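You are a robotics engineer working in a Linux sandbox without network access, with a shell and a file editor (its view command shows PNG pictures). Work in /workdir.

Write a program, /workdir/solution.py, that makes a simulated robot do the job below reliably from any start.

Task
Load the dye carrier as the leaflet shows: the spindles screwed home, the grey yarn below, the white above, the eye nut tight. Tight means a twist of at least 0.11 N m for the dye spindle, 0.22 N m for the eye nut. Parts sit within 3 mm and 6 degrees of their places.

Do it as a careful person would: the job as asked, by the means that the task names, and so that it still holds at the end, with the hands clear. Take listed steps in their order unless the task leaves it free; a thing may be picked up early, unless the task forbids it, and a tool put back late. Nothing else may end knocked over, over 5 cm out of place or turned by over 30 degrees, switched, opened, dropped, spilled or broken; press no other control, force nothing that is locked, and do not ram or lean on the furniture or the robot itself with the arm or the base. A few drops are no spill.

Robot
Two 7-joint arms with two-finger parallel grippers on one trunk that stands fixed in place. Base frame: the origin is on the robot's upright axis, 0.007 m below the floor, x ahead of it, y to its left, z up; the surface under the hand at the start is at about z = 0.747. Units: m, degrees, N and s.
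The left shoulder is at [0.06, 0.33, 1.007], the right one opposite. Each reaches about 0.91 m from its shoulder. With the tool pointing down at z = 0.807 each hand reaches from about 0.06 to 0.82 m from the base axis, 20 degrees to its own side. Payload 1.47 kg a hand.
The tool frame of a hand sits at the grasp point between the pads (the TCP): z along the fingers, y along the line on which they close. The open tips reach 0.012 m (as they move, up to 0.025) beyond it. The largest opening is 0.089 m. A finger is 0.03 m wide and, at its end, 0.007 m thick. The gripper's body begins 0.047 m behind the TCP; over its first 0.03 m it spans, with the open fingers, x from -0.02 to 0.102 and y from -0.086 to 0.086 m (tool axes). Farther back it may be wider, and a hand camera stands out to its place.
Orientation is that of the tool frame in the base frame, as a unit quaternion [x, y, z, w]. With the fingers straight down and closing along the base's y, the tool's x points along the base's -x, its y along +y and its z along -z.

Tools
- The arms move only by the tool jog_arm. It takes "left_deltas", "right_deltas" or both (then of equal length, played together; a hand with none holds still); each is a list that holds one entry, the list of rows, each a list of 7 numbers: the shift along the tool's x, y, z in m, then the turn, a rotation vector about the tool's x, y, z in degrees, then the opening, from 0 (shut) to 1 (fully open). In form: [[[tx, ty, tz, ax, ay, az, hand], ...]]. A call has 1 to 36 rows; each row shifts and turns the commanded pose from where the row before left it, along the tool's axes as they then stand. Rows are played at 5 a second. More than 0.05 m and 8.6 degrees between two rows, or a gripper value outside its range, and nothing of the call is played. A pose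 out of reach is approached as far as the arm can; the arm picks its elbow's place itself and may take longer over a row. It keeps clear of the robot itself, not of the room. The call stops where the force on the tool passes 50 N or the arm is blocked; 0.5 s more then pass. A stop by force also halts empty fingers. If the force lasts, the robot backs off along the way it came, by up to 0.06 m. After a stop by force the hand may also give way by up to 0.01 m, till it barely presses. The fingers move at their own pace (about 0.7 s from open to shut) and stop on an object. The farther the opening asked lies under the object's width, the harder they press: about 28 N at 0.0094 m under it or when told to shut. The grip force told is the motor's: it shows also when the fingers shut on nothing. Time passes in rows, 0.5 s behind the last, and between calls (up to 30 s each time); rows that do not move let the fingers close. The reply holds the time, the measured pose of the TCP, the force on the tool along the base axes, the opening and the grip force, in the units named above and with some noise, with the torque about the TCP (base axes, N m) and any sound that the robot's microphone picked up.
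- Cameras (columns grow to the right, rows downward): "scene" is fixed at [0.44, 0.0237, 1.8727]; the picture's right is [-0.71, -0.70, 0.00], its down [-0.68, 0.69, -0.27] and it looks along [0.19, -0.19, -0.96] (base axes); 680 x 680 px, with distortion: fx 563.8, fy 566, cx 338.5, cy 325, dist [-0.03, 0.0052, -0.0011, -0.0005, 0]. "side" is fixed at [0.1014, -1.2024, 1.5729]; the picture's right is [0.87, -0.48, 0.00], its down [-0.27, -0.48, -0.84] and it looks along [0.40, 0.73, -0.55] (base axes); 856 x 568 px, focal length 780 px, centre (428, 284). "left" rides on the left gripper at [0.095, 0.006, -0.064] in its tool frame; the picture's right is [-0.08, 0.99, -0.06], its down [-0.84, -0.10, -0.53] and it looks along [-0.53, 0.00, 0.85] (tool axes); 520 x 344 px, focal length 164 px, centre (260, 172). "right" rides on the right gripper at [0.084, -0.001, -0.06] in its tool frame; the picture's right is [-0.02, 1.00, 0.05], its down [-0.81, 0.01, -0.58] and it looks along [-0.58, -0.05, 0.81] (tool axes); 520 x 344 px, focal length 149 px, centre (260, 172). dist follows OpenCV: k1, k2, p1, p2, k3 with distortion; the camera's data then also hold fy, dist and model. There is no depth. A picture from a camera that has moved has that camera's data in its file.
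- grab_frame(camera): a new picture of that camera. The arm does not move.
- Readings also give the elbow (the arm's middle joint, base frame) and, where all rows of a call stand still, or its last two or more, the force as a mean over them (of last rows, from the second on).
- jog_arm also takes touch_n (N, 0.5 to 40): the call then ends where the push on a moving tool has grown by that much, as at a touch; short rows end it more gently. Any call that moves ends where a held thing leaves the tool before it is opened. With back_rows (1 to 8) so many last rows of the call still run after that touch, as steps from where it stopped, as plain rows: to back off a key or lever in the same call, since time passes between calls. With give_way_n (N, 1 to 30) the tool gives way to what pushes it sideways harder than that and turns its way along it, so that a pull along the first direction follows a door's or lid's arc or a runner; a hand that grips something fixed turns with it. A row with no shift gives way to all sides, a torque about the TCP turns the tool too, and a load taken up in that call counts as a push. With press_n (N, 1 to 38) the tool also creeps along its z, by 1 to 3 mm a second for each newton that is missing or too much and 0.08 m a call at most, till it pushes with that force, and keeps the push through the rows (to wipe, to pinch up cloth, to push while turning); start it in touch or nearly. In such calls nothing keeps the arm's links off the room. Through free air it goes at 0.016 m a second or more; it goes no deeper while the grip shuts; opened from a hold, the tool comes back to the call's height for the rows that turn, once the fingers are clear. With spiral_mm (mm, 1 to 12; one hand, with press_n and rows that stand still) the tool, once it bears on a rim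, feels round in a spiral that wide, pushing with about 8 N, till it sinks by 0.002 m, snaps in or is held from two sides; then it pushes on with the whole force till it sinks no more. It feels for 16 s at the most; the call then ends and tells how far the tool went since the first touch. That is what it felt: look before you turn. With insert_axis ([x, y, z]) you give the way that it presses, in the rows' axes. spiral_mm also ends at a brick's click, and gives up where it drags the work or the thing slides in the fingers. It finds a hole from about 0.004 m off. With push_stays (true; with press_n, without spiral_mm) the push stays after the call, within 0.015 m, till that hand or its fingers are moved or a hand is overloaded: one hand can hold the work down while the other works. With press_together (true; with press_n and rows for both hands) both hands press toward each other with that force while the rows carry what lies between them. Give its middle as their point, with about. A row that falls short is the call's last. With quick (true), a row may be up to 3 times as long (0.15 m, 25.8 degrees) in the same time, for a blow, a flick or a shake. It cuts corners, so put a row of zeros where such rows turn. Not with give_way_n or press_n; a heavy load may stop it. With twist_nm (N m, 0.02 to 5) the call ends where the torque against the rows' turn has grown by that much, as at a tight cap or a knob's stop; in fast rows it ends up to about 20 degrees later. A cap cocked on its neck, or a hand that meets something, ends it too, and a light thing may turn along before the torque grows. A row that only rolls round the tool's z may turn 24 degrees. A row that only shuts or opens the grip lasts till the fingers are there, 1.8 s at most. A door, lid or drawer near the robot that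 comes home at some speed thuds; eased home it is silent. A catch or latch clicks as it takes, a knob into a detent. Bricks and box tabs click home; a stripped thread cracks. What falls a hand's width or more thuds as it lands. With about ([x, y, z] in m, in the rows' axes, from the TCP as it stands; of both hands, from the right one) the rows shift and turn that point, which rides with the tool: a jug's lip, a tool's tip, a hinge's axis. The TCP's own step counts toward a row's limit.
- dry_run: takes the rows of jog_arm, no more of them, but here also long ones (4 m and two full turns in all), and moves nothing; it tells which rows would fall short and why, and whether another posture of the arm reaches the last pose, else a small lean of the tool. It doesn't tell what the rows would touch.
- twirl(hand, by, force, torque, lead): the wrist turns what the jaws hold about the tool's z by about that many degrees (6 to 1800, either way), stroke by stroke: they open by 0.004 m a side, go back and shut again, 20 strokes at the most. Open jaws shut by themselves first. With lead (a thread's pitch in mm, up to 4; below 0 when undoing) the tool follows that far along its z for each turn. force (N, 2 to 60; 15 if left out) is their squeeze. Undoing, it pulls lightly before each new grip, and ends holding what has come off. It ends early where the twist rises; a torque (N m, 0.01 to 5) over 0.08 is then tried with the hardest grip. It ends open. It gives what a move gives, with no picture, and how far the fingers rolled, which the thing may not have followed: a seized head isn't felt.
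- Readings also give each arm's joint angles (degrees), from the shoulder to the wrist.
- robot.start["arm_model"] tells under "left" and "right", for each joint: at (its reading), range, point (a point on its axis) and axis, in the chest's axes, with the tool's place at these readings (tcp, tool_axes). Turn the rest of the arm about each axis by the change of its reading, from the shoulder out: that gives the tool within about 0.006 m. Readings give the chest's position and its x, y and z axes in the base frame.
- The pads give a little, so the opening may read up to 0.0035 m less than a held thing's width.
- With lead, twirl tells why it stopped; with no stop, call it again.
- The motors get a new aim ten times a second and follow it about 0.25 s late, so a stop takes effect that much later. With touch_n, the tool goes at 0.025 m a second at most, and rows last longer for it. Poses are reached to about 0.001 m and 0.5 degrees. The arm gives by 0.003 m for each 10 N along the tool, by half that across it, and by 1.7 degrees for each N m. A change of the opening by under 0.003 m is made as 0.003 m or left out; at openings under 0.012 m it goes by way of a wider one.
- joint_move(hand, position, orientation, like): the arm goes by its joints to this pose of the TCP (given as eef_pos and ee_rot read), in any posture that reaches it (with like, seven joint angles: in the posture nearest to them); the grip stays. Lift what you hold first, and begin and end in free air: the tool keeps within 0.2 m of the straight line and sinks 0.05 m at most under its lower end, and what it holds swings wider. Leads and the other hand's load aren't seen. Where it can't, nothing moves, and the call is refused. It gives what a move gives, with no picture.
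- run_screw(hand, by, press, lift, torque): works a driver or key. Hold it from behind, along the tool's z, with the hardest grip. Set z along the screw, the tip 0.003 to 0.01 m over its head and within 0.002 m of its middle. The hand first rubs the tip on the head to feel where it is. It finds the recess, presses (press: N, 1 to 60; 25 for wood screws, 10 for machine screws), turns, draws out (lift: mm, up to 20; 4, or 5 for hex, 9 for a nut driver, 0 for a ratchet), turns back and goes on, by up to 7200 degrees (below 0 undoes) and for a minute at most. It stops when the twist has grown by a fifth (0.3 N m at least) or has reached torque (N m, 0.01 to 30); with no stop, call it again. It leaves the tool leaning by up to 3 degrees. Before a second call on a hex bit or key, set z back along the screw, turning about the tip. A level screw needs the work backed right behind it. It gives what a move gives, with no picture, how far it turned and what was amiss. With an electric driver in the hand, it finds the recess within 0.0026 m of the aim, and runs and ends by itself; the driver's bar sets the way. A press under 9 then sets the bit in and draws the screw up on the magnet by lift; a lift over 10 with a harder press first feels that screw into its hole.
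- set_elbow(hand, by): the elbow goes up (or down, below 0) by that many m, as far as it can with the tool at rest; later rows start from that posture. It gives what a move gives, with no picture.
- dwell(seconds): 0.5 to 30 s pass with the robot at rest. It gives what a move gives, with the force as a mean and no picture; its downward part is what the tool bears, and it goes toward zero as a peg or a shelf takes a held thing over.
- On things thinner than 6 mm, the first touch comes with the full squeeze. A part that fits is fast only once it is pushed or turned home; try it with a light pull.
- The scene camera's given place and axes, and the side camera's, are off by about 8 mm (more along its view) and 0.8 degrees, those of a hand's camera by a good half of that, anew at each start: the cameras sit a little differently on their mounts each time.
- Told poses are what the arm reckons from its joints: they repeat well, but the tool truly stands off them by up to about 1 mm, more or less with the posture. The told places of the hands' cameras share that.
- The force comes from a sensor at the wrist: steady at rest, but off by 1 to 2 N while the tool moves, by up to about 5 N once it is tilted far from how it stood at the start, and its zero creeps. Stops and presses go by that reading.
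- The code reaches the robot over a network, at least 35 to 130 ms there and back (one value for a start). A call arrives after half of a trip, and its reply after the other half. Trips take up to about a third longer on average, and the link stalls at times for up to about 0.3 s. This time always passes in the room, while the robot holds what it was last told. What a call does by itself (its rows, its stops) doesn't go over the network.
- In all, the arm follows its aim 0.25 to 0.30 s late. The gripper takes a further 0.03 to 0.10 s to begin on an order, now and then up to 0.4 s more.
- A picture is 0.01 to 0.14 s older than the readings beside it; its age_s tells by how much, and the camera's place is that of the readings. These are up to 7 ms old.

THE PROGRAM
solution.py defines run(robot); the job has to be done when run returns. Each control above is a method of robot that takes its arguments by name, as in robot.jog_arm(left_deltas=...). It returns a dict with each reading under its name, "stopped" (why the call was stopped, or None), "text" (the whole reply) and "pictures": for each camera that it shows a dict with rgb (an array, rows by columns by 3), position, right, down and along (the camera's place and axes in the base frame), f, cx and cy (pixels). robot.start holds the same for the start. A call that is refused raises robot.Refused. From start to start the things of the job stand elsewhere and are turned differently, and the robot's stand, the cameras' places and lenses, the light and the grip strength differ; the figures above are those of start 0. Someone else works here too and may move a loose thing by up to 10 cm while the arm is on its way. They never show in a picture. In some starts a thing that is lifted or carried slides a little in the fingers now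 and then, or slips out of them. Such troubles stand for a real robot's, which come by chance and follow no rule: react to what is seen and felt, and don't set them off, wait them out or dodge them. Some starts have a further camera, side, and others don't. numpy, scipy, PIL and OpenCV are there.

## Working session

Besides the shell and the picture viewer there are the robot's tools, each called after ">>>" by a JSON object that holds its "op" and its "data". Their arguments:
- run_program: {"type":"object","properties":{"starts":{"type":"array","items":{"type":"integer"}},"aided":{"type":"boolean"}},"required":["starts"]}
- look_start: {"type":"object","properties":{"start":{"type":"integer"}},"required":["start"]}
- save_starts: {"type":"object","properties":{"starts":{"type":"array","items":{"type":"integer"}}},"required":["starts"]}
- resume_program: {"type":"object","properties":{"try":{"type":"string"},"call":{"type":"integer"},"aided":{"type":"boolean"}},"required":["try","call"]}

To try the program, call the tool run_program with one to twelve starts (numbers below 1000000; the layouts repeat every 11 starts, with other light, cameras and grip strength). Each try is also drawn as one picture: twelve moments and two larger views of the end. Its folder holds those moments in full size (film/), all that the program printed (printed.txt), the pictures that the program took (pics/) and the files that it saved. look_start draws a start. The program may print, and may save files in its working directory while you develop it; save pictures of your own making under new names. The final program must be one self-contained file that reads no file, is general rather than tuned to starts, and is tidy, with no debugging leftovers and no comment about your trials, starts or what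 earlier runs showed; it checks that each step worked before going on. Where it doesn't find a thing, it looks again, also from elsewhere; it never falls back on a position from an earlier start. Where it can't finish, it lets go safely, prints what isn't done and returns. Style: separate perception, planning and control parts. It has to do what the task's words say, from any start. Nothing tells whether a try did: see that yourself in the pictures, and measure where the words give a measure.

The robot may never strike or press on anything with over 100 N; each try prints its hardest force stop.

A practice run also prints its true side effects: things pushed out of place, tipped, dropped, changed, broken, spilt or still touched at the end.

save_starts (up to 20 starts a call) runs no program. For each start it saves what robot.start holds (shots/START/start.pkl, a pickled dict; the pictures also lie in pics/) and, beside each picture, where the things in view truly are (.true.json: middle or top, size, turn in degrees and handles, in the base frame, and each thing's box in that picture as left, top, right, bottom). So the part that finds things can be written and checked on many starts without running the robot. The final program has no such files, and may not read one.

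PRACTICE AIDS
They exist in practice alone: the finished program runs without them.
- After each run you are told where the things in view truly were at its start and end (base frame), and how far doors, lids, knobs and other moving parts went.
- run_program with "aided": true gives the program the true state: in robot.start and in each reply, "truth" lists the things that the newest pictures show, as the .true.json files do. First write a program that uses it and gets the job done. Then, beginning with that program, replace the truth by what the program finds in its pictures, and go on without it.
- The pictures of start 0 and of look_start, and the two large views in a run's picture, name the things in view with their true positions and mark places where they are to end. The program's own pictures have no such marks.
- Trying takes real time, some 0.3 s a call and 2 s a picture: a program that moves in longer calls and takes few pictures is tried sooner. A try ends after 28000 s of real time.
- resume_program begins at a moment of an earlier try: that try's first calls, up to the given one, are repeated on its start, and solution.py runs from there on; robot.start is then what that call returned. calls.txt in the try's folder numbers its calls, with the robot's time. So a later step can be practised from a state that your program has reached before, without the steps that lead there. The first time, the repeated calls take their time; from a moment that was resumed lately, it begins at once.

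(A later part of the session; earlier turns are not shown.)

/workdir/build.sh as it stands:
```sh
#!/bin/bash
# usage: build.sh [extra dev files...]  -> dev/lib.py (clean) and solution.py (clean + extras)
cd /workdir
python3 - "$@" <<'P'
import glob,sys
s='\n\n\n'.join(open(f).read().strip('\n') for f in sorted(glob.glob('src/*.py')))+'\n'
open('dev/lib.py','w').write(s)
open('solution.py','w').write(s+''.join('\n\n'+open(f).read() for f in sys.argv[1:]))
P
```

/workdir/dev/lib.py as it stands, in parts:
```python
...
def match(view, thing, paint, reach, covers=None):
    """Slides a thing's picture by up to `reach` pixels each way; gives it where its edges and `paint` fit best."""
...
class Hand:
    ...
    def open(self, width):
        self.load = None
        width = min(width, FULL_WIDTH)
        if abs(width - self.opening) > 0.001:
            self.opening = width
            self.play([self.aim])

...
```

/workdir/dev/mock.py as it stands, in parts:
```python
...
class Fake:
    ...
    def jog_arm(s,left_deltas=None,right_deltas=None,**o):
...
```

```bash
cd /workdir && cat src/80_job.py
```

```text
# ======================================================================================================================
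# Control: both hands at the table
# ======================================================================================================================

MOUNT_SLACK = (0.004, 0.004, 0.01, 0.5, 0.5, 0.5)
CALIBRATION_VIEWS = ((0, -140, 0.15), (0, -50, 0.2), (30, 0, 0.17), (0, 50, 0.14), (0, 140, 0.19))


class Workshop:
    """Both hands at the table: looking, fetching and laying down."""

    def __init__(self, robot):
        self.link = Link(robot)
        self.hands = [Hand(side, self.link) for side in ("left", "right")]
        self.arms = [hand.arm for hand in self.hands]
        self.scene = Scene()
        self.planner = Planner(self.scene, self.arms, failed=[])
        self.place_of_trouble = TABLE_MIDDLE.mean(0)

    def hand_of(self, arm):
        return self.hands[self.arms.index(arm)]

    def other(self, hand):
        return self.hands[1 - self.hands.index(hand)]

    # Getting about

    def travel(self, hand, posture, alone=True):
        """Swings a hand to a posture.  Unless the two work together, the other one gets out of the way first."""
        if posture is None:
            raise Mishap(f"the {hand.side} arm doesn't reach")
        if alone:
            self.park(self.other(hand))
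        cloud = np.vstack([self.planner.cloud(), self.other(hand).bulk])
        route = Router(hand.arm, hand.width, hand.load, cloud, self.scene.table).route(hand.posture, posture)
        if route is None:
            raise Mishap(f"the {hand.side} arm has no clear way")
        for waypoint in route:
            hand.swing(waypoint)

    def is_parked(self, hand):
        return hand.pose.gap(hand.arm.pose(PARKED))[0] < 0.03

    def park(self, hand):
        if not self.is_parked(hand):
            self.travel(hand, PARKED, alone=False)

    def let_go(self, hand):
        """Frees a hand, wherever it is, and draws it back.  What it holds is laid down, unless that is stuck fast."""
        self.place_of_trouble, hand.aim = hand.pose.p, hand.pose
        if hand.load is not None:
            base, held = self.scene.base, hand.held
            rise = base.foot + base.height + 0.03 - held.foot if held.is_near(base) else 0.02
            if rise <= 0 or not hand.play(hand.line([hand.aim.shifted(rise * Z)], SLOW), touch_n=12):
                hand.find_load()
                return self.lay_down(hand)
        hand.open(max(hand.opening, hand.width + 0.012))
        hand.play(hand.line([hand.aim.shifted(0.07 * unit(0.5 * Z - hand.aim.z))], SLOW), touch_n=12)
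        self.park(hand)

    def withdraw(self):
        """Brings both hands, empty, out of the way."""
        for hand in sorted(self.hands, key=lambda hand: (hand.load is not None, -abs(hand.pose.p[1]))):
            if not self.is_parked(hand):
                self.let_go(hand)
                self.park(hand)

    # Looking and measuring

    def survey(self):
        for hand in sorted(self.hands, key=lambda hand: -abs(hand.pose.p[1])):
            self.park(hand)
        view = View(self.link.picture("scene"))
        view.table_tone = view.tone_at(TABLE_MIDDLE)
        self.scene.read_overhead(view)
        if self.scene.base is None:
            raise Mishap("the base isn't to be seen")

    def look_from(self, hand, posture):
        hand.open(FULL_WIDTH)
        self.travel(hand, posture)
        return hand.look()

    def lacks(self, kind):
        return len(self.scene.parts(kind)) < len(self.scene.wanted([kind]))

    def find(self, kind):
        """The loose parts of a kind.  If one is lacking, it is sought from above, then with the hands' cameras."""
        if self.lacks(kind):
            self.survey()
        for arm, posture in self.planner.lookouts(self.place_of_trouble) if self.lacks(kind) else ():
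            self.scene.seek(self.look_from(self.hand_of(arm), posture), kind)
            if not self.lacks(kind):
                break
        if not self.scene.parts(kind):
            raise Mishap(f"no {kind.name} is to be seen")
        return self.scene.parts(kind)

    def touch(self, hand, point, doubt):
        """The height of the surface at a point, which may be `doubt` off, as felt with the shut finger tips."""
        tips = point + finger_tip(0) * Z
        above = tips + (doubt + 0.05) * Z
        if norm(level(hand.pose.p - point)) > 0.006:
            self.travel(hand, hand.arm.posture(Pose(above, axes(-Z, point - hand.arm.shoulder))))
        hand.open(0.0)
        pose = Pose(tips, axes(-Z, hand.aim.x))
        hand.move(pose.shifted(doubt * Z))
        if doubt > 0.02 and hand.feel(pose.shifted(-doubt * Z)):
            hand.move(hand.aim.shifted(0.003 * Z))
        if not hand.feel(hand.aim.shifted(-min(2 * doubt, 0.04) * Z), speed=CREEP):
            raise Mishap(f"the {hand.side} fingers felt nothing where something should be")
        height = hand.pose.p[2] - finger_tip(0)
        hand.move(pose.at_height(above[2]))
        return height

    def touch_table(self):
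        """Feels the table at bare places, till two of them agree on its height."""
        heights, felt = [], []
        while len(heights) < 2 or heights[1] - heights[0] > 0.003:
            places = [(cost + 4 * norm(place - (0.5, 0, place[2])), place, hand) for hand in self.hands
                      for cost, place in self.planner.free_places(0.045, [hand.arm], felt)]
            if not places:
                raise Mishap("there is no bare place at which to touch the table")
            _, place, hand = min(places, key=lambda entry: entry[0])
            heights = sorted([*heights, self.touch(hand, place, 0.04)])
            felt.append((place, place, 0.03))
        self.scene.set_table(np.mean(heights[:2]))

    def look_at_base(self):
        """Finds the base with the nearer hand's camera."""
        base = self.scene.base
        hand = min(self.hands, key=lambda hand: norm(base.pose.p - hand.arm.shoulder))
        outward = bearing(base.pose.p - hand.arm.shoulder)
        for lean, turn in product((15, 30), (0, 60, -60)):
            posture = self.planner.viewing(hand.arm, base.middle, lean, outward + turn, 0.18)
            if posture is not None and self.scene.read_close(self.look_from(hand, posture), base, 0.05):
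                return
        raise Mishap("the base isn't where it was")

    def calibrate(self, hand):
        """Looks at the base from all sides, which tells both how the camera sits and where the base stands.

        The first hand to do so also feels how high the post is, and so how large the kit.
        """
        scene, base = self.scene, self.scene.base
        outward = bearing(base.pose.p - hand.arm.shoulder)
        postures = [self.planner.viewing(hand.arm, base.middle, lean, outward + turn, distance)
                    for lean, turn, distance in CALIBRATION_VIEWS]
        views = [self.look_from(hand, posture) for posture in postures if posture is not None]
        slack = Slack((0.01, 0.01, 0), (0, 0, 5), 0.02, MOUNT_SLACK)
        found = scene.locate(views[0], base, 0.03, 0.05) if len(views) > 2 else None
        found = found and fit(views, found, slack, (9, 7, 5, 3, 2))
        if found is None or found.score < 0.6:
            raise Mishap(f"the base doesn't show clearly to the {hand.side} camera")
        base.pose = found.pose
        if not scene.base_measured:
            scale = (self.touch(hand, found.point(POST_TOP * Z), 0.012) - scene.table) / POST_TOP
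            if abs(scale - found.scale) > 0.04:
                raise Mishap("the post isn't as high as it looks")
            scene.set_scale(scale)
        base.pose = fit(views, base, replace(slack, scale=0), (5, 3, 2, 1.5, 1.5)).pose
        hand.mount, hand.calibrated, scene.base_measured = views[0].mount, True, True

    # Making ready

    def bring_base(self):
        """Slides the base to where the arms reach all of it, and measures it there."""
        for _ in range(6):
            self.look_at_base()
            way, blockers = self.planner.base_way()
            if norm(way[-1] - way[0]) < 0.025 and self.planner.workers:
                break
            strips = [(a, b, self.scene.base.radius + 0.02) for a, b in zip(way, way[1:])]
            for thing in blockers:
                self.shift(thing, strips)
            self.slide_base(way[1], strips)
        if not self.planner.workers:
            raise Mishap("the base is out of reach")
        for hand in map(self.hand_of, self.planner.workers):
            if not hand.calibrated:
                self.calibrate(hand)

    def slide_base(self, goal, keep_clear):
        base = self.scene.base
        plan = self.make_room(lambda planner: planner.sliding(goal), base.pose.p, keep_clear)
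        if plan is None:
            raise Mishap("there is no room to take hold of the base")
        hand, grasp = self.hand_of(plan.arm), plan.option
        hand.open(grasp.opening)
        self.travel(hand, plan.posture)
        if hand.feel(grasp.pose, 5):
            raise Mishap("the hand met something on its way to the post")
        self.scene.forget_survey(base)
        hand.grip(grasp.width)
        stopped = hand.play(hand.line([grasp.pose.shifted(level(goal - base.pose.p))], SLOW))
        base.pose = base.pose.shifted(level(hand.pose.p - grasp.pose.p))
        if stopped:
            raise Mishap("the base doesn't slide")
        hand.open(grasp.opening)
        hand.aim = hand.pose
        hand.move(replace(grasp, pose=hand.aim).hover, speed=0.08)

    def make_room(self, planning, point, keep_clear=(), staying=()):
        """What planning(planner) gives, once the loose parts that stand in its way have been moved off the point."""
        plan = planning(self.planner)
        blockers = self.planner.blockers(planning, point, staying) if plan is None else []
        for thing in blockers:
            self.shift(thing, [*keep_clear, (point, point, norm(thing.middle - point) + 0.05)], staying)
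        return planning(self.planner) if blockers else plan

    # Taking and laying down

    def pick(self, thing, plan, square):
        """Looks at a thing from above, takes it and lifts it.  Gives the hand, or None if the look showed no way."""
        hand = self.hand_of(plan.arm)
        for _ in range(4):
            view = self.look_from(hand, plan.posture)
            if not self.scene.read_close(view, thing, 0.005 if hand.calibrated else 0.02):
                raise Mishap(f"the {thing.kind.name} isn't where it was")
            for kind in filter(self.lacks, PARTS):
                self.scene.seek(view, kind)
            if square and hand.arm not in self.planner.takers(thing):
                return None
            plan = self.planner.grasp(thing, [hand.arm], square, hand.posture)
            if plan is None:
                return None
            distance, angle = hand.pose.gap(plan.option.hover)
            if distance < 0.03 and angle < 25 and np.abs(plan.posture - hand.posture).max() < 40:
                break
        else:
            self.travel(hand, plan.posture)
        grasp = plan.option
        self.planner.failed.append(grasp)
        self.descend(hand, grasp, (thing.foot, self.scene.table))
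        hand.grip(grasp.width)
        self.planner.failed.clear()
        hand.hold(thing)
        self.scene.take(thing)
        if square and thing.stands:
            hand.note_load()
        hand.move(hand.aim.shifted(0.015 * Z), grasp.hover, speed=0.08)
        return hand

    @staticmethod
    def descend(hand, grasp, floors):
        """Brings the open fingers down round a thing.  If they belong just over a floor, they feel for that first."""
        hand.opening = grasp.opening
        hand.move(grasp.hover, grasp.pose.toward(grasp.hover, 0.7))
        near = grasp.pose.shifted(0.003 * Z)
        grounded = any(abs(lowest(gripper_boxes(grasp.width), grasp.pose) - floor) < 2 * FLOOR_GAP for floor in floors)
        if hand.feel(near if grounded else grasp.pose, 4) and hand.pose.gap(grasp.pose)[0] > 0.002:
            raise Mishap(f"the {hand.side} fingers came down on something")
        if grounded:
            swing_down = (finger_tip(grasp.width) - finger_tip(hand.width)) * -grasp.pose.z[2]
            felt = hand.feel(grasp.pose.shifted(-(swing_down + 0.005) * Z), 3, CREEP)
            hand.move(grasp.pose.at_height(hand.pose.p[2] + swing_down + FLOOR_GAP) if felt else grasp.pose)

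    def lay_down(self, hand, keep_clear=()):
        """Lays what a hand holds on a free place of the table.  If it touches down early, two more places are tried."""
        for last in (False, False, True):
            plans = (self.planner.setting_down(hand.arm, hand.posture, hand.load, hand.width, keep_clear, share)
                     for share in (1, 0.6, 0))
            plan = next(filter(None, plans), None)
            if plan is None:
                break
            pose, thing = plan.option @ hand.load.pose.inverse(), hand.load.at(plan.option)
            self.travel(hand, plan.posture)
            hand.move(pose.shifted(0.055 * Z))
            if not hand.feel(pose.shifted(0.003 * Z)):
                hand.feel(pose.shifted(-0.006 * Z), speed=CREEP)
            if last or hand.pose.p[2] < pose.p[2] + 0.012:
                self.scene.loose.append(thing)
                hand.open(hand.width + 0.012)
                hand.move(hand.aim.shifted(HOVER * unit(Z - 2 * pose.z)), speed=0.1)
                return
            hand.move(pose.shifted(HOVER * Z))
            hand.find_load()
            keep_clear = [*keep_clear, (thing.middle, thing.middle, thing.extent + 0.05)]
        raise Mishap(f"there is no place for the {hand.load.kind.name}")

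    def shift(self, thing, keep_clear=(), staying=()):
        """Moves a thing, unless that has been done, to a free place where it can be taken squarely."""
        for _ in range(3):
            if thing not in self.scene.loose:
                return
            plan = self.make_room(lambda planner: planner.grasp(thing, self.arms, False),
                                  thing.middle, keep_clear, [*staying, thing])
            if plan is None:
                break
            hand = self.pick(thing, plan, False)
            if hand is not None:
                return self.lay_down(hand, keep_clear)
        raise Mishap(f"there is no way to take the {thing.kind.name}")

    def fetch(self, kind):
        """Has a worker hold a part of this kind upright and from above; gives the hand.

        A part that has come to lie on the base goes first.
        """
        planner, base = self.planner, self.scene.base
        for _ in range(6):
            parts = self.find(kind)
            parts = [thing for thing in parts if norm(level(thing.middle - base.middle)) < base.radius + 0.01] or parts
            plans = [(planner.grasp(thing, planner.takers(thing), True), thing) for thing in parts]
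            plans = [(plan.cost + self.is_parked(self.hand_of(plan.arm)), plan, thing) for plan, thing in plans if plan]
            if not plans:
                self.shift(next((thing for thing in parts if planner.grasp(thing, self.arms, False)), parts[0]))
                continue
            _, plan, thing = min(plans, key=lambda entry: entry[0])
            hand = self.pick(thing, plan, True)
            if hand is not None:
                return hand if thing.stands else self.pass_over(hand)
        raise Mishap(f"there is no way to take a {kind.name}")

    def pass_over(self, giver):
        """One hand turns its load upright, and the other takes it from above; gives that hand."""
        taker = self.other(giver)
        plan = self.planner.passing(giver.arm, giver.posture, giver.load, giver.width, taker.arm)
        if plan is None:
            raise Mishap(f"there is no room to pass the {giver.load.kind.name} on")
        posture, hold = plan.option
        self.travel(giver, posture)
        giver.load = read_load(giver.look(), giver.load, giver.pose)
        taker.open(hold.opening)
        self.travel(taker, plan.posture, alone=False)
        giver.check_load()
        thing = giver.held
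        pose = thing.pose @ hold.pose
        taker.move(pose.shifted(-0.045 * pose.z))
        if taker.feel(pose, 3):
            raise Mishap(f"the {taker.side} fingers came down on something")
        taker.grip(hold.width)
        giver.open(giver.width + 0.02)
        taker.hold(thing)
        giver.move(giver.aim.shifted(-0.06 * giver.aim.z))
        self.park(giver)
        taker.check_load()
        taker.note_load()
        return taker
```

```bash
cd /workdir && cat src/40_survey.py
```

```text
# ======================================================================================================================
# Perception: what lies on the table
# ======================================================================================================================

TABLE_GUESS = 0.742
TABLE_MIDDLE = np.array(list(product(spaced(0.35, 0.85, 0.02), spaced(-0.56, 0.56, 0.02), [TABLE_GUESS])))
SEARCH_ORDER = ((SPACER, WASHER), (WHITE, GREY), (STAR,), (CONE, SPINDLE, NUT))
PARTS = [kind for kinds in SEARCH_ORDER for kind in kinds]
SCALES = (0.93, 0.98, 1.03, 1.08)
SPINDLE_TILTS = (74, 78, 82, 85, 88, 91, 94, 97, 101, 106)
LEAST_MATCH = {"steel": 0.36, "polished": 0.45, "wood": 0.6, "print": 0.55, "grey": 0.42, "white": 0.42,
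               "black": 0.42, "orange": 0.3, "yellow": 0.3}


def blobs(mask, least_area):
    """The masks of the connected patches of at least this area, largest first."""
    _, labels, stats, _ = cv2.connectedComponentsWithStats(mask.astype(np.uint8))
    areas = stats[1:, cv2.CC_STAT_AREA]
    return [labels == 1 + k for k in np.argsort(-areas)[:16] if areas[k] >= least_area]


def round_peak(values, radius):
    """The mask of a disc round the highest value."""
    return cv2.circle(np.zeros(values.shape, np.uint8), cv2.minMaxLoc(values)[3], int(radius), 1, -1)


def best_of(things):
    return max(things, key=lambda thing: thing.score, default=None)


def is_found(thing):
    return thing is not None and thing.score >= LEAST_MATCH[thing.kind.colour]


def ways_to_lie(thing, in_doubt):
    """Guesses at how a thing lies: about as thought or, if that is in doubt, in any way that looks alike from afar."""
    if in_doubt and (thing.kind is NUT or thing.kind.shape is PACKAGE):
        return [thing.turned(R @ thing.pose.R.T).resting_on(thing.foot) for R in thing.kind.attitudes()]
    turns = (0,) if thing.stands and len(thing.kind.rests[0][1]) == 1 else (-3, 0, 3)
    flips = (0, 180) if in_doubt and thing.kind is SPINDLE else (0,)
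    return [thing.turned(rotation((turn + flip) * Z)) for turn, flip in product(turns, flips)]


def look_alikes(thing, floor):
    """Ways to lie that a first match can't tell apart: a spindle with an end propped up, the nut a little turned."""
    if thing.kind is SPINDLE:
        across, tilt = unit(np.cross(Z, thing.pose.z)), angle_between(thing.pose.z, Z)
        return [thing.turned(rotation((lean - tilt) * across)).resting_on(floor) for lean in SPINDLE_TILTS]
    return [thing.turned(rotation(turn * Z)) for turn in range(-32, 33, 8)] if thing.kind is NUT else []


def table_corners(view):
    """The corners of the table's top in a picture from above."""
    top = cv2.morphologyEx((view.colours["table"] > 0.5).astype(np.uint8), cv2.MORPH_OPEN, disc(3))
    return cv2.convexHull(cv2.findNonZero(blobs(top, 1)[0].astype(np.uint8)))[:, 0]


class Survey:
    """Finds things in a zone of one picture.  Pixels that one thing explains aren't used again.

    A thing's middle may lie up to `leeway` pixels off the patch that shows of it.
    """

    def __init__(self, view, table, zone, disproved=(), leeway=3):
        self.view, self.table, self.zone, self.disproved, self.leeway = view, table, zone > 0, disproved, leeway

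    def strike_out(self, thing, grown=1):
        self.zone &= ~self.view.silhouette(thing, grown)

    def best_in(self, blob, kind, scale, paint):
        """The thing of this kind that fits best with its middle within the blob's box."""
        left, top, width, height = cv2.boundingRect(blob.astype(np.uint8))
        guesses = []
        for attitude in kind.attitudes():
            thing = Thing(kind, Pose(R=attitude), scale).resting_on(self.table + (BLOCK_TOP if kind is STAR else 0))
            middle = self.view.on_plane((left + width / 2, top + height / 2), thing.middle[2])
            guesses.append(thing.shifted(middle - thing.middle))
        return match_any(self.view, guesses, paint, np.array([width, height]) // 2 + self.leeway)

    def candidates(self, kind, scale, known):
        """The best thing of a kind in each patch of its colour.  `known` keeps them from call to call."""
        view = self.view
        paint = view.colours[kind.colour] * self.zone
        for thing in self.disproved:
            if thing.kind is kind:
                paint *= ~view.silhouette(thing)
        sample = Thing(kind, Pose(view.on_plane(view.centre, self.table)), scale)
        mask = cv2.morphologyEx((paint > 0.5).astype(np.uint8), cv2.MORPH_CLOSE, disc(2))
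        for patch in blobs(mask, 0.15 * view.silhouette(sample).sum()):
            key = kind, np.flatnonzero(patch).tobytes()
            if key not in known:
                known[key] = self.best_in(patch, kind, scale, paint)
            yield known[key]

    def find(self, wanted, scale):
        """The things whose kinds are listed (one entry for each thing), the best matches first."""
        wanted, found, known = list(wanted), [], {}
        while wanted:
            best = best_of(thing for kind in dict.fromkeys(wanted) for thing in self.candidates(kind, scale, known))
            if not is_found(best):
                break
            found.append(best)
            wanted.remove(best.kind)
            self.strike_out(best)
            known = {key: thing for key, thing in known.items() if not thing.is_near(best)}
        return found

    def find_large(self, kind, blob, paint, scales=SCALES):
        """A large thing, with its size."""
        sized = [fit([self.view], self.best_in(blob, kind, scale, paint), Slack(turn=(0, 0, 5), scale=0.05), (5, 3, 2))
                 for scale in scales]
        thing = best_of(replace(thing, score=match_near(self.view, [thing], 0).score) for thing in sized)
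        if not is_found(thing):
            return None
        self.strike_out(thing, 3 if kind is LEAFLET else 1)
        return thing

    def find_base(self, kind=BASE, scales=SCALES):
        paint = self.view.colours["steel"] * self.zone
        radius = PLATE_RADIUS * self.view.pixels_per_metre(TABLE_MIDDLE.mean(0))
        inner, outer = (disc(share * radius).astype(np.float32) for share in (1.0, 1.35))
        inside, within = (cv2.filter2D(paint, -1, kernel) for kernel in (inner, outer))
        roundness = inside / inner.sum() - (within - inside) / (outer.sum() - inner.sum())
        return self.find_large(kind, round_peak(roundness, radius / 2), paint, scales)

    def find_leaflet(self):
        paint = self.view.colours["print"]
        side = int(0.2 * self.view.pixels_per_metre(TABLE_MIDDLE.mean(0)))
        density = cv2.blur(paint * self.zone, (side, side))
        for _ in range(3):
            peak = round_peak(density, side)
            leaflet = self.find_large(LEAFLET, peak, paint)
            if leaflet is not None:
                return leaflet
            density[peak > 0] = 0
        return None

    def find_block(self, star):
        near = cv2.circle(np.zeros(self.zone.shape, np.uint8), np.rint(self.view.project(star.middle)).astype(int),
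                          int(0.03 * self.view.pixels_per_metre(star.middle)), 1, -1)
        paint = np.maximum(self.view.colours["wood"], self.view.silhouette(star))
        return self.best_in(near, BLOCK, star.scale, paint)

    def find_rack(self, scale):
        """Wood may have the table's colour, so the rack is sought by its holes and edges."""
        view = self.view
        holes = ((view.colours["hole"] > 0.5) & self.zone).astype(np.uint8)
        places = blobs(cv2.dilate(holes, disc(0.04 * view.pixels_per_metre(TABLE_MIDDLE.mean(0)))), 1)
        racks = (self.best_in(place, RACK, scale, view.colours["wood"]) for place in places)
        rack = best_of(match_near(view, [fit([view], rack, Slack(turn=(0, 0, 3), scale=0.04))], 0) for rack in racks)
        return rack if is_found(rack) else None


class Drift:
    """The error of the places that the overhead camera gives, learnt from things that a hand has seen as well."""
    SPREAD = np.array([0.02, 0.02, 0.015, 0.015])

    def __init__(self):
        self.pairs, self.terms = {}, np.zeros(4)

    def basis(self, place):
        x, y, _ = place - TABLE_MIDDLE.mean(0)
        return np.array([[1, 0, x, -y], [0, 1, y, x], [0, 0, 0, 0]]) * self.SPREAD

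    def at(self, place):
        return self.basis(place) @ self.terms

    def learn(self, surveyed, seen):
        self.pairs[tuple(surveyed)] = self.basis(surveyed), level(seen - surveyed)
        bases, errors = map(np.array, zip(*self.pairs.values()))
        weights = np.ones(len(errors))
        for _ in range(5):
            weighted = bases * weights[:, None, None] / 0.003 ** 2
            normal = np.einsum("nij,nik->jk", weighted, bases) + np.eye(4)
            self.terms = np.linalg.solve(normal, np.einsum("nij,ni->j", weighted, errors))
            weights = 1 / (1 + (norm(bases @ self.terms - errors) / 0.004) ** 2)


class Scene:
    """What is known of the table and the things on it.

    `mounted` parts are in the base's frame.  `surveyed` holds the places that the overhead camera gave, and `unseen`
    the things that no hand has looked at since.  `missed` are things that weren't there when a hand looked.
    """

    def __init__(self):
        self.table, self.corners = TABLE_GUESS, None
        self.base, self.base_measured = None, False
        self.mounted, self.loose, self.fixtures = [], [], {}
        self.drift, self.surveyed, self.unseen, self.missed = Drift(), {}, set(), []

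    @property
    def scale(self):
        return self.base.scale

    @property
    def on_base(self):
        return [thing.at(self.base.pose @ thing.pose) for thing in self.mounted]

    @property
    def carrier(self):
        """The base and the spindles in it, as one thing."""
        return replace(self.base, kind=CARRIERS[sum(thing.kind is SPINDLE for thing in self.mounted)])

    def parts(self, kind):
        return [thing for thing in self.loose if thing.kind is kind]

    def wanted(self, kinds):
        """One entry for each part of these kinds that isn't mounted yet."""
        return [kind for kind in kinds for _ in range(kind.count - sum(thing.kind is kind for thing in self.mounted))]

    def things(self, but=()):
        everything = [self.base, *self.on_base, *self.loose, *self.fixtures.values()]
        return [thing for thing in everything if thing is not None and thing not in but]

    def covers(self, target):
        """The hulls of the neighbours that may hide some of a thing."""
        near = [thing.hulls(-0.0003) for thing in self.things([target]) if thing.is_near(target, 0.02)]
        return np.concatenate(near) if near else None

    def edge_distance(self, point):
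        """How far inside the table's edge a point is."""
        return cv2.pointPolygonTest(self.corners[:, :2].astype(np.float32), tuple(map(float, point[:2])), True)

    def floor_under(self, thing, tolerance):
        """The height of the table, the block or the base's plate if the thing lies on it, else of its own foot."""
        on_plate = thing.kind is not BASE and norm(level(thing.middle - self.base.middle)) < self.base.radius
        steps = [PLATE_TOP] if on_plate else [0, BLOCK_TOP] if thing.kind is STAR else [0]
        floor = min((self.table + step * self.scale for step in steps), key=lambda z: abs(z - thing.foot))
        return floor if thing.foot - floor < tolerance else thing.foot

    def forget_survey(self, thing):
        self.surveyed.pop(thing, None)
        self.unseen.discard(thing)

    def take(self, thing):
        self.forget_survey(thing)
        self.loose.remove(thing)

    def set_table(self, z):
        for thing in self.things():
            thing.pose = thing.pose.shifted((z - self.table) * Z)
        self.table = z

    def set_scale(self, scale):
        for thing in [self.base, *self.loose]:
            thing.scale = scale

    def survey_error(self, place):
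        """What has to be added to a place that the overhead camera gives."""
        return self.drift.at(place) + (self.table - TABLE_GUESS) * Z

    def as_surveyed(self, thing):
        return thing.shifted(-self.survey_error(thing.middle))

    def correct_unseen(self):
        for thing in self.unseen:
            place = self.surveyed[thing]
            thing.pose = thing.pose.shifted(place + self.survey_error(place) - thing.middle)

    def read_overhead(self, view):
        """Finds everything anew in a picture from above that no arm is in."""
        corners = table_corners(view)
        zone = cv2.fillConvexPoly(np.zeros(view.size[::-1], np.uint8), corners, 1)
        survey = Survey(view, TABLE_GUESS, zone, list(map(self.as_surveyed, self.missed)))
        leaflet = survey.find_leaflet()
        if self.base_measured:
            self.follow_base(survey)
        else:
            self.base = survey.find_base()
        if self.base is None:
            return
        self.corners = view.on_plane(corners, TABLE_GUESS)
        self.loose = [thing for kinds in SEARCH_ORDER for thing in survey.find(self.wanted(kinds), self.scale)]
        fixtures = list(filter(None, [leaflet, survey.find_rack(self.scale)]))
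        if BLOCK not in self.fixtures:
            fixtures += map(survey.find_block, self.parts(STAR))
        self.fixtures.update({thing.kind: thing for thing in fixtures})
        fresh = self.loose + fixtures + ([] if self.base_measured else [self.base])
        self.surveyed = {thing: thing.middle for thing in fresh}
        self.unseen = set(fresh)
        self.correct_unseen()

    def follow_base(self, survey):
        """Strikes the base and its parts out of a survey, and notices if it has been moved."""
        view, base = survey.view, self.carrier
        seen = match_near(view, [self.as_surveyed(base)], 0.012)
        found = Survey(view, TABLE_GUESS, survey.zone).find_base(base.kind, (self.scale,))
        if found is not None and norm(level(found.middle - seen.middle)) > 0.012 and found.score > seen.score:
            yaw = bearing(base.pose.x) + wrapped(bearing(found.pose.x) - bearing(base.pose.x), 120)
            seen = found.at(Pose(found.pose.p, rotation(yaw * Z)))
            self.base.pose = seen.pose.shifted(self.survey_error(seen.middle))
        for thing in [seen] + [thing.at(seen.pose @ thing.pose) for thing in self.mounted]:
            survey.strike_out(thing, 4)

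    def seek(self, view, kind):
        """Looks for a part of this kind in all of a hand's picture, also on the base's plate."""
        pixels = np.dstack(np.meshgrid(*map(np.arange, view.size)))
        places = view.on_plane(pixels, self.table)
        zone = norm(level(places - view.pose.p)) < 0.35
        for a, b in zip(self.corners, np.roll(self.corners, 1, 0)):
            inward = np.cross(Z, b - a)
            zone &= ((places - a) @ inward) * ((self.corners.mean(0) - a) @ inward) > 0
        known = [replace(self.base, kind=POST_AND_BOSSES), *self.things([self.base])]
        view = copy(view)
        view.blinds = np.concatenate([view.blinds] + [thing.hulls() for thing in known])
        survey = Survey(view, self.table, zone, self.missed, leeway=12)
        for thing in known:
            survey.strike_out(thing)
        for thing in survey.find([kind] * 3, self.scale):
            found = self.locate(view, thing, 0.005, 0.015)
            if found and found.score > (0.55 if kind is NUT else 0.7) and view.shows(found.skin).mean() > 0.35:
                self.loose.append(found)
                return

    def lies_alone(self, thing, place):
        """Whether a thing, if it were at this place, would have nothing under it to prop it up."""
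        footprint = cKDTree(place.skin[:, :2])
        return all(footprint.query(other.skin[:, :2])[0].min() > 0.006
                   for other in self.things([thing]) if other.kind is not LEAFLET and other.is_near(place))

    def locate(self, view, thing, distance, tolerance, in_doubt=False):
        """Seeks a thing near its place in a hand's picture.  `tolerance` is how far off heights may seem in it."""
        covers = self.covers(thing)
        found = match_near(view, ways_to_lie(thing, in_doubt), distance, covers)
        if not is_found(found):
            return None
        doubt = 0.25 * self.lies_alone(thing, found)

        def refined(guess, rise, lean, reaches=(2, 1.5) if thing.kind is SPINDLE else (4, 3, 2, 1.5)):
            guess = match_near(view, ways_to_lie(guess, False), 0.012, covers)
            guess = fit([view], guess, Slack((0.004, 0.004, rise), (lean, lean, 5)), reaches, covers=covers)
            sight = guess.middle - view.pose.p
            return guess.shifted(sight * (self.floor_under(guess, tolerance) - guess.foot) / sight[2])

        def merit(guess):
            clarity = fit([view], guess, Slack(), (1.5,), covers=covers).score
            return clarity + match_near(view, [guess], 0, covers).score - doubt * ramp(guess.propping, 0, 3)

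        lean = 0 if found.stands else 15 if thing.kind is NUT else 4
        others = [refined(guess, 0.0002, lean / 50) for guess in look_alikes(found, self.table)]
        if thing.kind is STAR:
            propped = refined(found, 0.008, 6, (8, 6, 5, 4, 3, 2, 1.5))
            others = [propped] if propped.propping > 3 else []
        return max([refined(found, 0.008, lean), *others], key=merit)

    def read_close(self, view, target, tolerance):
        """Brings a thing and its neighbours up to date from a hand's picture.  Tells whether it is there."""
        near = [thing for thing in [*self.loose, *self.fixtures.values()]
                if thing is not target and thing.kind is not LEAFLET and thing.is_near(target, 0.08)
                and view.shows(thing.skin[::10]).mean() > 0.7]
        for thing in [target, *near]:
            distance = 0.05 if not self.drift.pairs else 0.02 if thing in self.unseen or thing is target else 0.01
            found = self.locate(view, thing, distance, tolerance, in_doubt=thing is target)
            if found is None and thing is target:
                self.missed.append(replace(target))
                return False
            if found is not None:
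                thing.pose, thing.score = found.pose, found.score
                self.unseen.discard(thing)
                if thing in self.surveyed:
                    self.drift.learn(self.surveyed[thing], thing.middle)
                    self.correct_unseen()
        return True

    def read_base(self, view, held=None):
        """Brings the base's place up to date from a calibrated hand's picture.  Tells whether it is there."""
        base, best = self.carrier, None
        for start in (base, match_near(view, [base], 0.03)):
            covers = [part.at(start.pose @ part.pose).hulls(0.001) for part in self.mounted if part.kind is not SPINDLE]
            covers += [] if held is None else [held.hulls(0.002)]
            found = fit([view], start, Slack((0.003, 0.003, 0), (0, 0, 2)), (5, 3, 2, 1.5, 1.5),
                        covers=np.concatenate(covers) if covers else None)
            best = found if best is None or found.score > best.score + 0.1 else best
        if best.score < 0.48:
            return False
        self.base.pose, self.base.score = best.pose, best.score
        return True

    def height_on_peg(self, view, part):
        """How far above its place a part (in the base's frame) sits on its peg, or None if it isn't there."""
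        rises = spaced(-0.006, self.base.height - part.foot, 0.002)
        part = part.at(self.base.pose @ part.pose)
        paint, covers = view.colours[part.kind.colour], self.covers(part)
        scores = np.array([match(view, part.shifted(rise * Z), paint, 1, covers).score for rise in rises])
        scores *= scores >= np.where(rises < 0.012, LEAST_MATCH[part.kind.colour], 0.55)
        return rises[scores.argmax()] if scores.any() else None


def read_load(view, load, tool, most_lean=12):
    """How a held thing seems to sit, in the tool's frame.  It may have slid along the pads, a spindle also swung."""
    held, best = load.at(tool @ load.pose), None
    slides = [tool.R @ (x, 0, z) for x, z in product(spaced(-0.012, 0.012, 0.003), (-0.005, 0, 0.005, 0.01))]
    most, pads = most_lean if load.kind is SPINDLE else 0, tool.apply(0.01 * Z)
    leans = [held.at(held.pose.turned(rotation(lean * tool.y), pads))
             for lean in sorted(range(-most, most + 1, 6), key=abs)]
    paint = view.colours[load.kind.colour]
    starts = [max(map(lean.shifted, slides), key=lambda guess: match(view, guess, paint, 1).score) for lean in leans]
    for start in (held, *starts):
        start = start.shifted(-((start.middle - held.middle) @ tool.y) * tool.y)
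        found = fit([view], start, Slack((0.004, 0, 0.004), (0, 4, 0)), (5, 3, 2, 1.5, 1.5), tool.R)
        best = found if best is None or found.score > best.score + 0.1 else best
    return best.at(tool.inverse() @ best.pose)
```

```bash
cd /workdir && cat > solution.py <<'P'
def run(robot):
    def show(r):
        print(r.get('stopped'), r['right_eef_pos'], r['right_wrist_force'], r['right_wrist_torque'], r['right_width'], r['right_grip_force'], r['right_joint angles'][6])
    print(robot.start.get('text','')[:600])
    show(robot.start)
    robot.grab_frame(camera='right')
    r=robot.jog_arm(right_deltas=[[[0,0,-0.0015,0,0,0,0]]*6],touch_n=8); show(r)
    robot.grab_frame(camera='right')
    for k in range(6):
        r=robot.jog_arm(right_deltas=[[[0,0,-0.0015,0,0,0,0]]*2]); show(r)
    robot.grab_frame(camera='right')
P
```

```text
(no output)
```

>>> {"op": "resume_program", "data": {"try": "041_start4403", "call": 302}}

```text
start 4403: the program ran to its end; ended at 581 s after 10 calls; force stops 0; side effects: dc spindle2 is still touched; picture: runs/042_start4403/film.png
truly, at the start (base frame, m): carrier base middle [0.65, 0.069, 0.822], turned -84.0 degrees; grey trial package middle [0.796, 0.371, 0.757], turned 17.0 degrees; white trial package middle [0.67, -0.073, 0.757], turned -1.0 degrees; package spacer middle [0.541, 0.46, 0.74], turned -104.0 degrees; sealing cone middle [0.532, -0.136, 0.742], turned -12.0 degrees; grey trial package middle [0.742, -0.112, 0.757], turned 103.0 degrees; white trial package middle [0.782, 0.072, 0.757], turned -146.0 degrees; package spacer middle [0.546, -0.054, 0.74], turned -77.0 degrees; sealing cone middle [0.615, -0.341, 0.742], turned -57.0 degrees; grey trial package middle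 [0.427, 0.221, 0.757], turned 167.0 degrees; white trial package middle [0.503, 0.277, 0.757], turned 145.0 degrees; package spacer middle [0.779, 0.161, 0.74], turned -62.0 degrees; sealing cone middle [0.642, -0.453, 0.742], turned -26.0 degrees; star plate middle [0.753, -0.323, 0.752], turned -83.0 degrees; thick washer middle [0.596, 0.325, 0.739], turned 109.0 degrees; dye spindle middle [0.584, 0.464, 0.747], turned -166.0 degrees
truly, at the end (base frame, m): carrier base middle [0.488, 0.074, 0.822], turned -85.0 degrees; grey trial package middle [0.796, 0.371, 0.757], turned 17.0 degrees; white trial package middle [0.67, -0.073, 0.757], turned -1.0 degrees; package spacer middle [0.541, 0.46, 0.74], turned -104.0 degrees; sealing cone middle [0.532, -0.136, 0.742], turned -12.0 degrees; grey trial package middle [0.742, -0.112, 0.757], turned 103.0 degrees; white trial package middle [0.782, 0.072, 0.757], turned -146.0 degrees; package spacer middle [0.546, -0.054, 0.74], turned -77.0 degrees; sealing cone middle [0.615, -0.341, 0.742], turned -57.0 degrees; grey trial package middle [0.427, 0.221, 0.757], turned 167.0 degrees; white trial package middle [0.503, 0.277, 0.757], turned 145.0 degrees; package spacer middle [0.779, 0.161, 0.74], turned -62.0 degrees; sealing cone middle [0.642, -0.453, 0.742], turned -26.0 degrees; star plate middle [0.753, -0.323, 0.752], turned -83.0 degrees; thick washer middle [0.596, 0.325, 0.739], turned 109.0 degrees; dye spindle middle [0.454, 0.122, 0.823], turned -146.0 degrees
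time: 572.9
left_eef_pos: [0.0923, 0.7044, 1.0583]
left_ee_rot: [0.737, 0.676, 0.002, 0.001]
left_wrist_force: [0.2, 0.0, 0.3]
left_wrist_torque: [0.0, 0.03, 0.0]
left_width: 0.0345
left_grip_force: 0.1
left_joint angles: [-82.5, -20.2, -2.2, 122.1, -0.6, 78.0, 0.5]
left_elbow: [0.051, 0.279, 1.3]
right_eef_pos: [0.462, 0.0202, 0.8847]
right_ee_rot: [-0.672, 0.741, 0.0, -0.003]
right_wrist_force: [-3.5, -3.6, 5.0]
right_wrist_torque: [-0.02, 0.03, 0.0]
right_width: 0.0152
right_grip_force: 20.8
right_joint angles: [67.5, 19.3, -29.1, 108.9, 11.3, 54.9, 128.9]
right_elbow: [0.1369, -0.2101, 1.2
None [0.462, 0.0202, 0.8847] [-3.5, -3.6, 5.0] [-0.02, 0.03, 0.0] 0.0152 20.8 128.9
None [0.4622, 0.0203, 0.8874] [-2.2, -1.2, -4.2] [-0.05, 0.01, 0.0] 0.0148 20.7 129.0
None [0.4618, 0.0202, 0.8904] [-2.0, -1.0, -5.3] [0.03, -0.01, -0.01] 0.0148 20.9 129.2
None [0.4619, 0.0206, 0.8929] [-2.2, -0.9, -5.0] [0.02, 0.02, -0.02] 0.0148 21.0 129.3
None [0.4618, 0.0205, 0.8965] [-2.1, -1.1, -5.0] [0.03, 0.01, -0.01] 0.0148 20.8 129.4
None [0.4619, 0.0208, 0.8992] [-2.1, -1.3, -4.5] [0.04, 0.01, -0.02] 0.0148 20.7 129.5
None [0.4621, 0.0206, 0.9027] [-2.1, -1.0, -5.0] [0.03, 0.0, -0.02] 0.0148 20.5 129.7
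None [0.4618, 0.0208, 0.906] [-1.4, -0.6, -5.0] [0.02, 0.0, -0.02] 0.0148 20.3 129.8
```

```bash
cd /workdir && ./build.sh; cat tm; cat dev/spy.py | head -120; grep -h -B1 "is_held_fast" runs/040_start5[6-9]/printed.txt | cut -c1-170 | head -60
```

```text
#!/bin/bash
# tm batch start from to : trace without travel
/workdir/tr $1 $2 $3 $4 | grep -v "swing\|joint_move\|withdraw\|look_from/open\|CHECKPOINT.*mishap\|SURVEY" | sed 's/ s=[0-9.]*//; s/ TRUE \[[-0-9., ]*\]$//' | cut -c1-165
import pickle as _pk, time as _tm, traceback as _tb, sys as _sys
CARRIER=replace(BASE)
_LOG=[]; _OUT=open('trace.txt','w')
def say(*a): print(*a,file=_OUT,flush=True)
def _r(v,n=4): return np.round(np.asarray(v,float),n).tolist()
def desc(t): return f"{t.kind.name[:14]} m={_r(t.middle)} yaw={bearing(t.pose.x):.1f} z={_r(t.pose.z,3)} s={t.scale:.4f} sc={t.score:.2f}"
_call=Link.call
def _spy(self,control,**a):
    st=[f.name for f in _tb.extract_stack()[:-1] if f.name not in('play','call','run','<module>','picture')][-3:]
    try: r=_call(self,control,**a)
    except Exception as e: say('REFUSED',e,_r(a['like'],0) if 'like' in a else '',_r(a['position'],3) if 'position' in a else ''); raise
    Link.n=getattr(Link,'n',0)+1
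    if control=='grab_frame':
        W=_W[0]; h=[x for x in W.hands if x.side==a['camera']]
        pk=lambda t:(t.kind.name,t.kind is CARRIER,t.pose.p,t.pose.R,t.scale)
        _LOG.append(dict(n=Link.n,tag='/'.join(st),cam=a['camera'],pic=r['pictures'][a['camera']],truth=r.get('truth'),state={k:v for k,v in self.readings.items() if k not in('pictures','text','truth')},
            mount=(h[0].mount.p,h[0].mount.R) if h else None,tone=h[0].table_tone if h else None,load=pk(h[0].load) if h and h[0].load else None,table=W.scene.table,things=[pk(t) for t in W.scene.things()]))
        say(Link.n,'PIC',len(_LOG)-1,a['camera'],'/'.join(st))
    else:
        h=Link.h=a.get('hand') or ('left' if 'left_deltas' in a else 'right' if 'right_deltas' in a else getattr(Link,'h','right'))
        ex=[l.replace('the force on the tool changed by as much as was asked; the commanded pose','TOUCH|').split('|')[0][:100] for l in r['text'].split('\n') if not l.startswith(('chest','left_','right_','time')) and 'joints allow' not in l]
        dq=np.abs(np.array(a['like'])-r[h+'_joint angles']).max() if 'like' in a else 0
        say(Link.n,r['time'],h[0],'/'.join(st),*r[h+'_eef_pos'],'F',*r[h+'_wrist_force'],'T',*r[h+'_wrist_torque'],'w',r[h+'_width'],'q7',r[h+'_joint angles'][6],f'dq={dq:.0f}' if dq>5 else '',*ex)
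    return r
Link.call=_spy
_W=[]; _init=Workshop.__init__
def _ini(self,robot):
    _W[:]=[self]
    if 'left' not in robot.start.get('pictures',{}) or 'right' not in robot.start['pictures']:
        if 'left_eef_pos' not in robot.start: robot.start.update(robot.dwell(seconds=.5)); Link.n=getattr(Link,'n',0)+1
        robot.start['pictures']={c:robot.grab_frame(camera=c)['pictures'][c] for c in('left','right')}; Link.n=getattr(Link,'n',0)+2
    _init(self,robot)
_CONST={k:v for k,v in list(globals().items()) if isinstance(v,Kind) or isinstance(v,type) and v.__module__==Pose.__module__}
class _P(_pk.Pickler):
    def persistent_id(s,o):
        if isinstance(o,Link): return 'link'
        if isinstance(o,(Kind,type)): return next((k for k,v in _CONST.items() if v is o),None)
def checkpoint(W,tag='',sfx=''):
    import os; os.makedirs('ck',exist_ok=True); n=getattr(Link,'n',0)
    W._readings={k:v for k,v in W.link.readings.items() if k not in('pictures','text')}
    with open(f'ck/{n}{sfx}.pkl','wb') as f: _P(f).dump(W.__dict__)
    say('CHECKPOINT',n,tag)
def restore(cls,robot,name,n):
    Link.n=int(str(n).rstrip('m')); W=cls(robot)
    class U(_pk.Unpickler):
        def persistent_load(s,k): return W.link if k=='link' else _CONST[k]
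    W.__dict__.update(U(open(f'/workdir/runs/{name}/ck/{n}.pkl','rb')).load()); return W
Workshop.__init__=_ini
_rc=Scene.read_close
def _rc2(self,view,target,*a):
    m=target.middle; ok=_rc(self,view,target,*a); tr=_LOG[-1]['truth'] or []
    e=min([target.middle-t['centre'] for t in tr],key=norm,default=np.zeros(3))
    say('   SEE',ok,desc(target),'moved',_r((target.middle-m)*1000,1),'err',_r(e*1000,1)); return ok
Scene.read_close=_rc2
_ro=Scene.read_overhead
def _ro2(self,view):
    _ro(self,view); say('   SURVEY',*[f"{t.kind.name.split()[-1 if t.kind.shape is not PACKAGE else 0]}({t.middle[0]:.2f},{t.middle[1]:.2f},{t.score:.2f})" for t in [self.base,*self.loose,*self.fixtures.values()] if t])
Scene.read_overhead=_ro2
def dump():
    for e in _LOG:
        if 'rgb' in e['pic']: e['pic']=dict(e['pic']); e['png']=cv2.imencode('.png',e['pic'].pop('rgb'))[1].tobytes()
    _pk.dump(_LOG,open('log.pkl','wb'))
def guarded(f):
    def run(robot):
        try: f(robot)
        except Exception: say(_tb.format_exc()); print(_tb.format_exc()[-90:])
        finally: dump()
    return run

_rb=Scene.read_base
def _rb2(self,view,*a):
    p=self.base.pose; ok=_rb(self,view,*a); say('   BASE',ok,desc(self.base),'moved',_r((self.base.pose.p-p.p)*1000,1)); return ok
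Scene.read_base=_rb2
_rl=read_load
def _true(m,name=''): return min([t['centre']-m for t in _LOG[-1]['truth'] or [] if name.split()[-1] in t['name']],key=norm,default=np.zeros(3))
def read_load(view,load,tool,**k):
    s=_rl(view,load,tool,**k); h=[h for h in _W[0].hands if h.side==_LOG[-1]['cam']][0]
    say('   LOAD',load.kind.name,'d',_r((s.middle-load.middle)*1000,1),'rot',_r(rotation_vector(s.pose.R@load.pose.R.T)[1],1),f'sc={s.score:.2f}','TRUE',_r(_true(h.held.middle,load.kind.name)@tool.R*1000,1)); return s
_hp=Scene.height_on_peg
def _hp2(self,view,part):
    r=_hp(self,view,part); p=part.at(self.base.pose@part.pose)
    say('   PEG',part.kind.name,r and round(r,4),'sc',round(match(view,p.shifted((r or 0)*Z),view.colours[p.kind.colour],1,self.covers(p)).score,2),'true',_r(_true(p.middle,part.kind.name)*1000,1)); return r
Scene.height_on_peg=_hp2
_to=Workshop.touch
def _to2(self,hand,point,d):
    z=_to(self,hand,point,d); say('   TOUCH',_r(point),'rise',_r((z-point[2])*1000,1)); return z
Workshop.touch=_to2
_th=Job.thread_on
def _th2(self,*a):
    r=_th(self,*a); say('   SEATED',r); return r
Job.thread_on=_th2
_ss=Scene.set_scale
def _ss2(self,k):
    say('   SCALE',_r(k),'true',_r([t['size'][2]/.1804 for t in _LOG[0]['truth'] or [] if 'base' in t['name']])); _ss(self,k)
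Scene.set_scale=_ss2
_ps=Job.persist
def _ps2(self,method,*a):
    self.done=getattr(self,'done',0); checkpoint(self,f'step {self.done} {method.__name__} '+' '.join(x.name for x in a if isinstance(x,Kind)))
    if self.done>=globals().get('STOP_AT',99): raise SystemError('dev stop')
    ok=_ps(self,method,*a); self.done+=1; return ok
Job.persist=_ps2
def _mi(self,*a):
    Exception.__init__(self,*a); 
    if isinstance(self,Refusal): return
    say('MISHAP',*a); Mishap.n=getattr(Mishap,'n',0)+1; checkpoint(_W[0],'mishap','m')
    if Mishap.n>=globals().get('MAX_MISHAPS',99): raise SystemError(f'dev stop: {a}')
Mishap.__init__=_mi
@guarded
def run(robot):
    if 'RESUME' in globals():
        J=restore(Job,robot,*RESUME); st=Job.steps; k=J.done; Job.steps=lambda s:st(s)[k:]
        if str(RESUME[1])[-1]=='m': J.persist(J.withdraw); J.survey(); J.done=k
    else: J=Job(robot)
    J.run()
```

```bash
cd /workdir && cat > dev/pulls.py <<'P'
import glob,sys,re
for n in sys.argv[1:]:
  for f in sorted(glob.glob(f'runs/{n}_*/trace.txt')):
    L=[l.split() for l in open(f) if re.match(r'\d+ [\d.]+ [lr] ',l)]
    o=[]
    for i,l in enumerate(L):
        if l[3].endswith('is_held_fast'):
            p=L[i-1]; idle=L[i-3]
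            o.append(f"{(float(l[6])-float(p[6]))*1000:4.1f}|{float(idle[10]):4.1f} {float(p[10]):4.1f} {float(l[10]):5.1f}")
    print(f[5:16],'   '.join(o))
P
python dev/pulls.py 029 034 040
```

```text
029_start24  0.0|-1.1  4.5  -2.1    0.1| 0.7  4.2   0.6    0.1| 0.1  5.1  -3.7    5.1| 0.1  5.4  -0.1    0.0|-0.2  5.2  -0.1
029_start33  0.0|-0.1  3.6   0.2    0.0|-0.3  5.7   0.0    7.0|-0.7  3.2  -1.0    0.0|-1.6  3.5  -1.1
029_start34 -0.1| 0.1  5.5  -5.1    0.0|-1.2  3.2  -2.9    0.0| 0.1  4.8  -3.8    0.0|-1.2  3.9  -0.7
029_start35  0.0|-0.2  4.5  -1.0    0.1|-0.4  5.1  -2.5    0.0|-1.0  4.0  -0.4    0.0|-0.5  3.5   0.3
029_start36  0.0|-0.1  5.5  -1.3    0.0|-1.2  3.9  -3.2    0.0|-0.3  4.9  -4.5    0.0|-0.7  4.2   0.5
029_start37  1.5|-0.8  3.7  -0.6    0.0|-2.1  3.9  -1.9    0.0|-0.9  3.5  -1.2    0.1|-1.2  4.9  -2.1
029_start38  0.0| 0.0  4.3   0.1    0.0| 0.1  4.8   0.5    0.0| 0.2  3.4  -2.8    0.0|-1.0  3.2  -2.6
029_start39  0.0|-1.5  3.4  -4.3    0.0|-1.7  3.3  -2.8    0.0|-0.4  4.5  -0.4    0.0|-2.0  3.5  -2.6
029_start40  0.3|-0.1  3.8  -3.5    0.0|-0.3  4.8   0.0    0.0|-1.7  4.4  -3.0    0.0|-0.3  4.2   0.3
029_start41  0.0|-0.6  5.2  -4.3    0.1|-0.3  4.5  -0.6    0.0|-2.0  4.1  -2.4    0.0| 0.4  3.6  -2.5
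029_start42  0.3| 0.0  3.5  -4.1    0.0| 0.3  5.1  -5.2    0.0|-0.7  3.1   0.3    0.0| 0.0  4.7  -4.2
029_start43  0.1|-0.3  3.8  -4.6    0.0|-0.4  6.0  -0.4    0.0|-1.2  3.9  -0.6    0.1| 0.6  1.9   0.4
034_start44  0.0| 0.4  5.3  -3.7    0.0| 0.2  5.4  -5.2    0.0|-1.3  2.8  -1.9    0.0| 0.4  5.0  -2.7
034_start45  0.3|-0.4  3.3  -4.1    0.0|-1.1  4.4  -2.6    0.0| 0.0  4.2  -0.1    0.0|-1.2  2.9  -0.5
034_start46  0.0|-0.9  4.5  -1.8    0.0| 0.4  4.0  -4.2    0.0| 0.1  6.0  -2.8    0.0| 0.4  5.7   0.4
034_start47  0.0|-1.1  3.4   0.9    0.0|-0.7  4.0  -1.0    0.0| 0.4  5.1   0.2    0.0| 0.5  4.3   1.4
034_start48  0.0| 0.3  4.8   0.3   -0.2|-1.4  2.4   0.2    0.0|-0.6  4.4  -1.1    0.0|-1.4  3.8  -3.9
034_start49 
034_start50  0.0|-1.3  3.1  -1.6    0.0|-1.5  1.9  -1.8    0.0| 0.2  4.8  -5.2    0.0|-2.2  4.5  -4.1
034_start51  0.0| 0.1  4.9  -3.8    0.3| 0.2  4.8  -7.0    0.1|-1.0  4.1  -0.3    0.0|-0.9  2.3   0.2
034_start52  0.0| 0.0  5.1   0.1    0.0|-0.1  4.6   0.2    0.1|-1.9  3.9  -2.0    0.1|-0.1  5.3  -6.3
034_start53 -0.1|-0.5  5.1  -4.8    0.0|-0.2  5.3  -5.2    0.2|-1.2  3.8  -0.1    0.1|-0.2  4.3  -4.1
034_start54  0.1| 0.0  5.2  -2.4   -0.1| 0.0  4.9  -0.7    0.0|-1.7  4.3  -1.3    0.0|-1.3  3.6  -2.2
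034_start55  0.3| 0.4  3.8  -3.6    0.0| 0.4  4.9   0.5    0.0|-0.9  4.7   0.1    0.1| 0.1  4.6  -5.0
040_start56  0.0|-1.0  3.0  -0.4    0.0|-0.7  3.6  -3.2    0.1| 0.4  6.1  -3.2    0.0|-0.1  2.3   1.1
040_start57  0.0|-2.0  4.5  -3.2    0.0|-0.1  6.5  -0.1    0.0|-0.6  5.9  -3.5    0.1|-1.1  3.5  -3.2
040_start58  0.0|-1.4  3.3  -0.8    0.0|-1.2  4.4  -3.7    0.0|-0.1  5.0   0.0    0.0|-1.1  2.9   0.4
040_start59  0.0| 0.2  5.3  -4.5    0.0|-1.2  4.7  -0.4    0.0|-1.2  3.8  -0.8    0.0|-1.4  4.1  -1.3
040_start60  0.1| 0.3  4.1   0.0    0.1|-0.4  5.2  -4.5    0.0| 0.0  5.2  -4.3    0.0|-2.1  3.3  -8.9
040_start61  0.1|-1.8  4.7  -1.5    0.0|-0.1  4.3  -0.3    0.1|-0.4  4.5  -5.3    0.0|-1.1  4.2  -2.4
040_start62  0.1| 0.6  6.0  -3.8    0.0| 0.9  5.8   1.1    0.0|-0.3  3.7  -0.4    0.0|-1.9  3.7  -0.4
040_start63  0.0| 1.0  4.5   0.6    0.0| 0.9  3.7   1.1    0.0|-0.6  3.9  -0.7    0.0|-0.7  5.9  -1.4
040_start64  0.3| 0.3  5.2  -3.1   -0.1|-0.1  4.3  -3.5    0.0|-1.1  4.5  -0.5    0.0| 0.6  5.0   0.6
040_start65  0.0|-0.2  5.6  -2.5    0.0|-0.1  5.8  -4.3    0.0|-1.1  4.9   0.3    0.0| 0.2  5.0   0.0
040_start66  0.0| 0.0  3.7  -3.5    0.0| 0.1  6.0  -3.8    0.0|-1.2  2.6  -2.7    0.0|-0.3  3.9  -5.3
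040_start67  0.0|-1.3  3.0  -0.6    0.0|-1.3  3.1  -1.4    0.2|-0.2  5.9  -7.5    0.0|-1.6  2.9  -1.4
```

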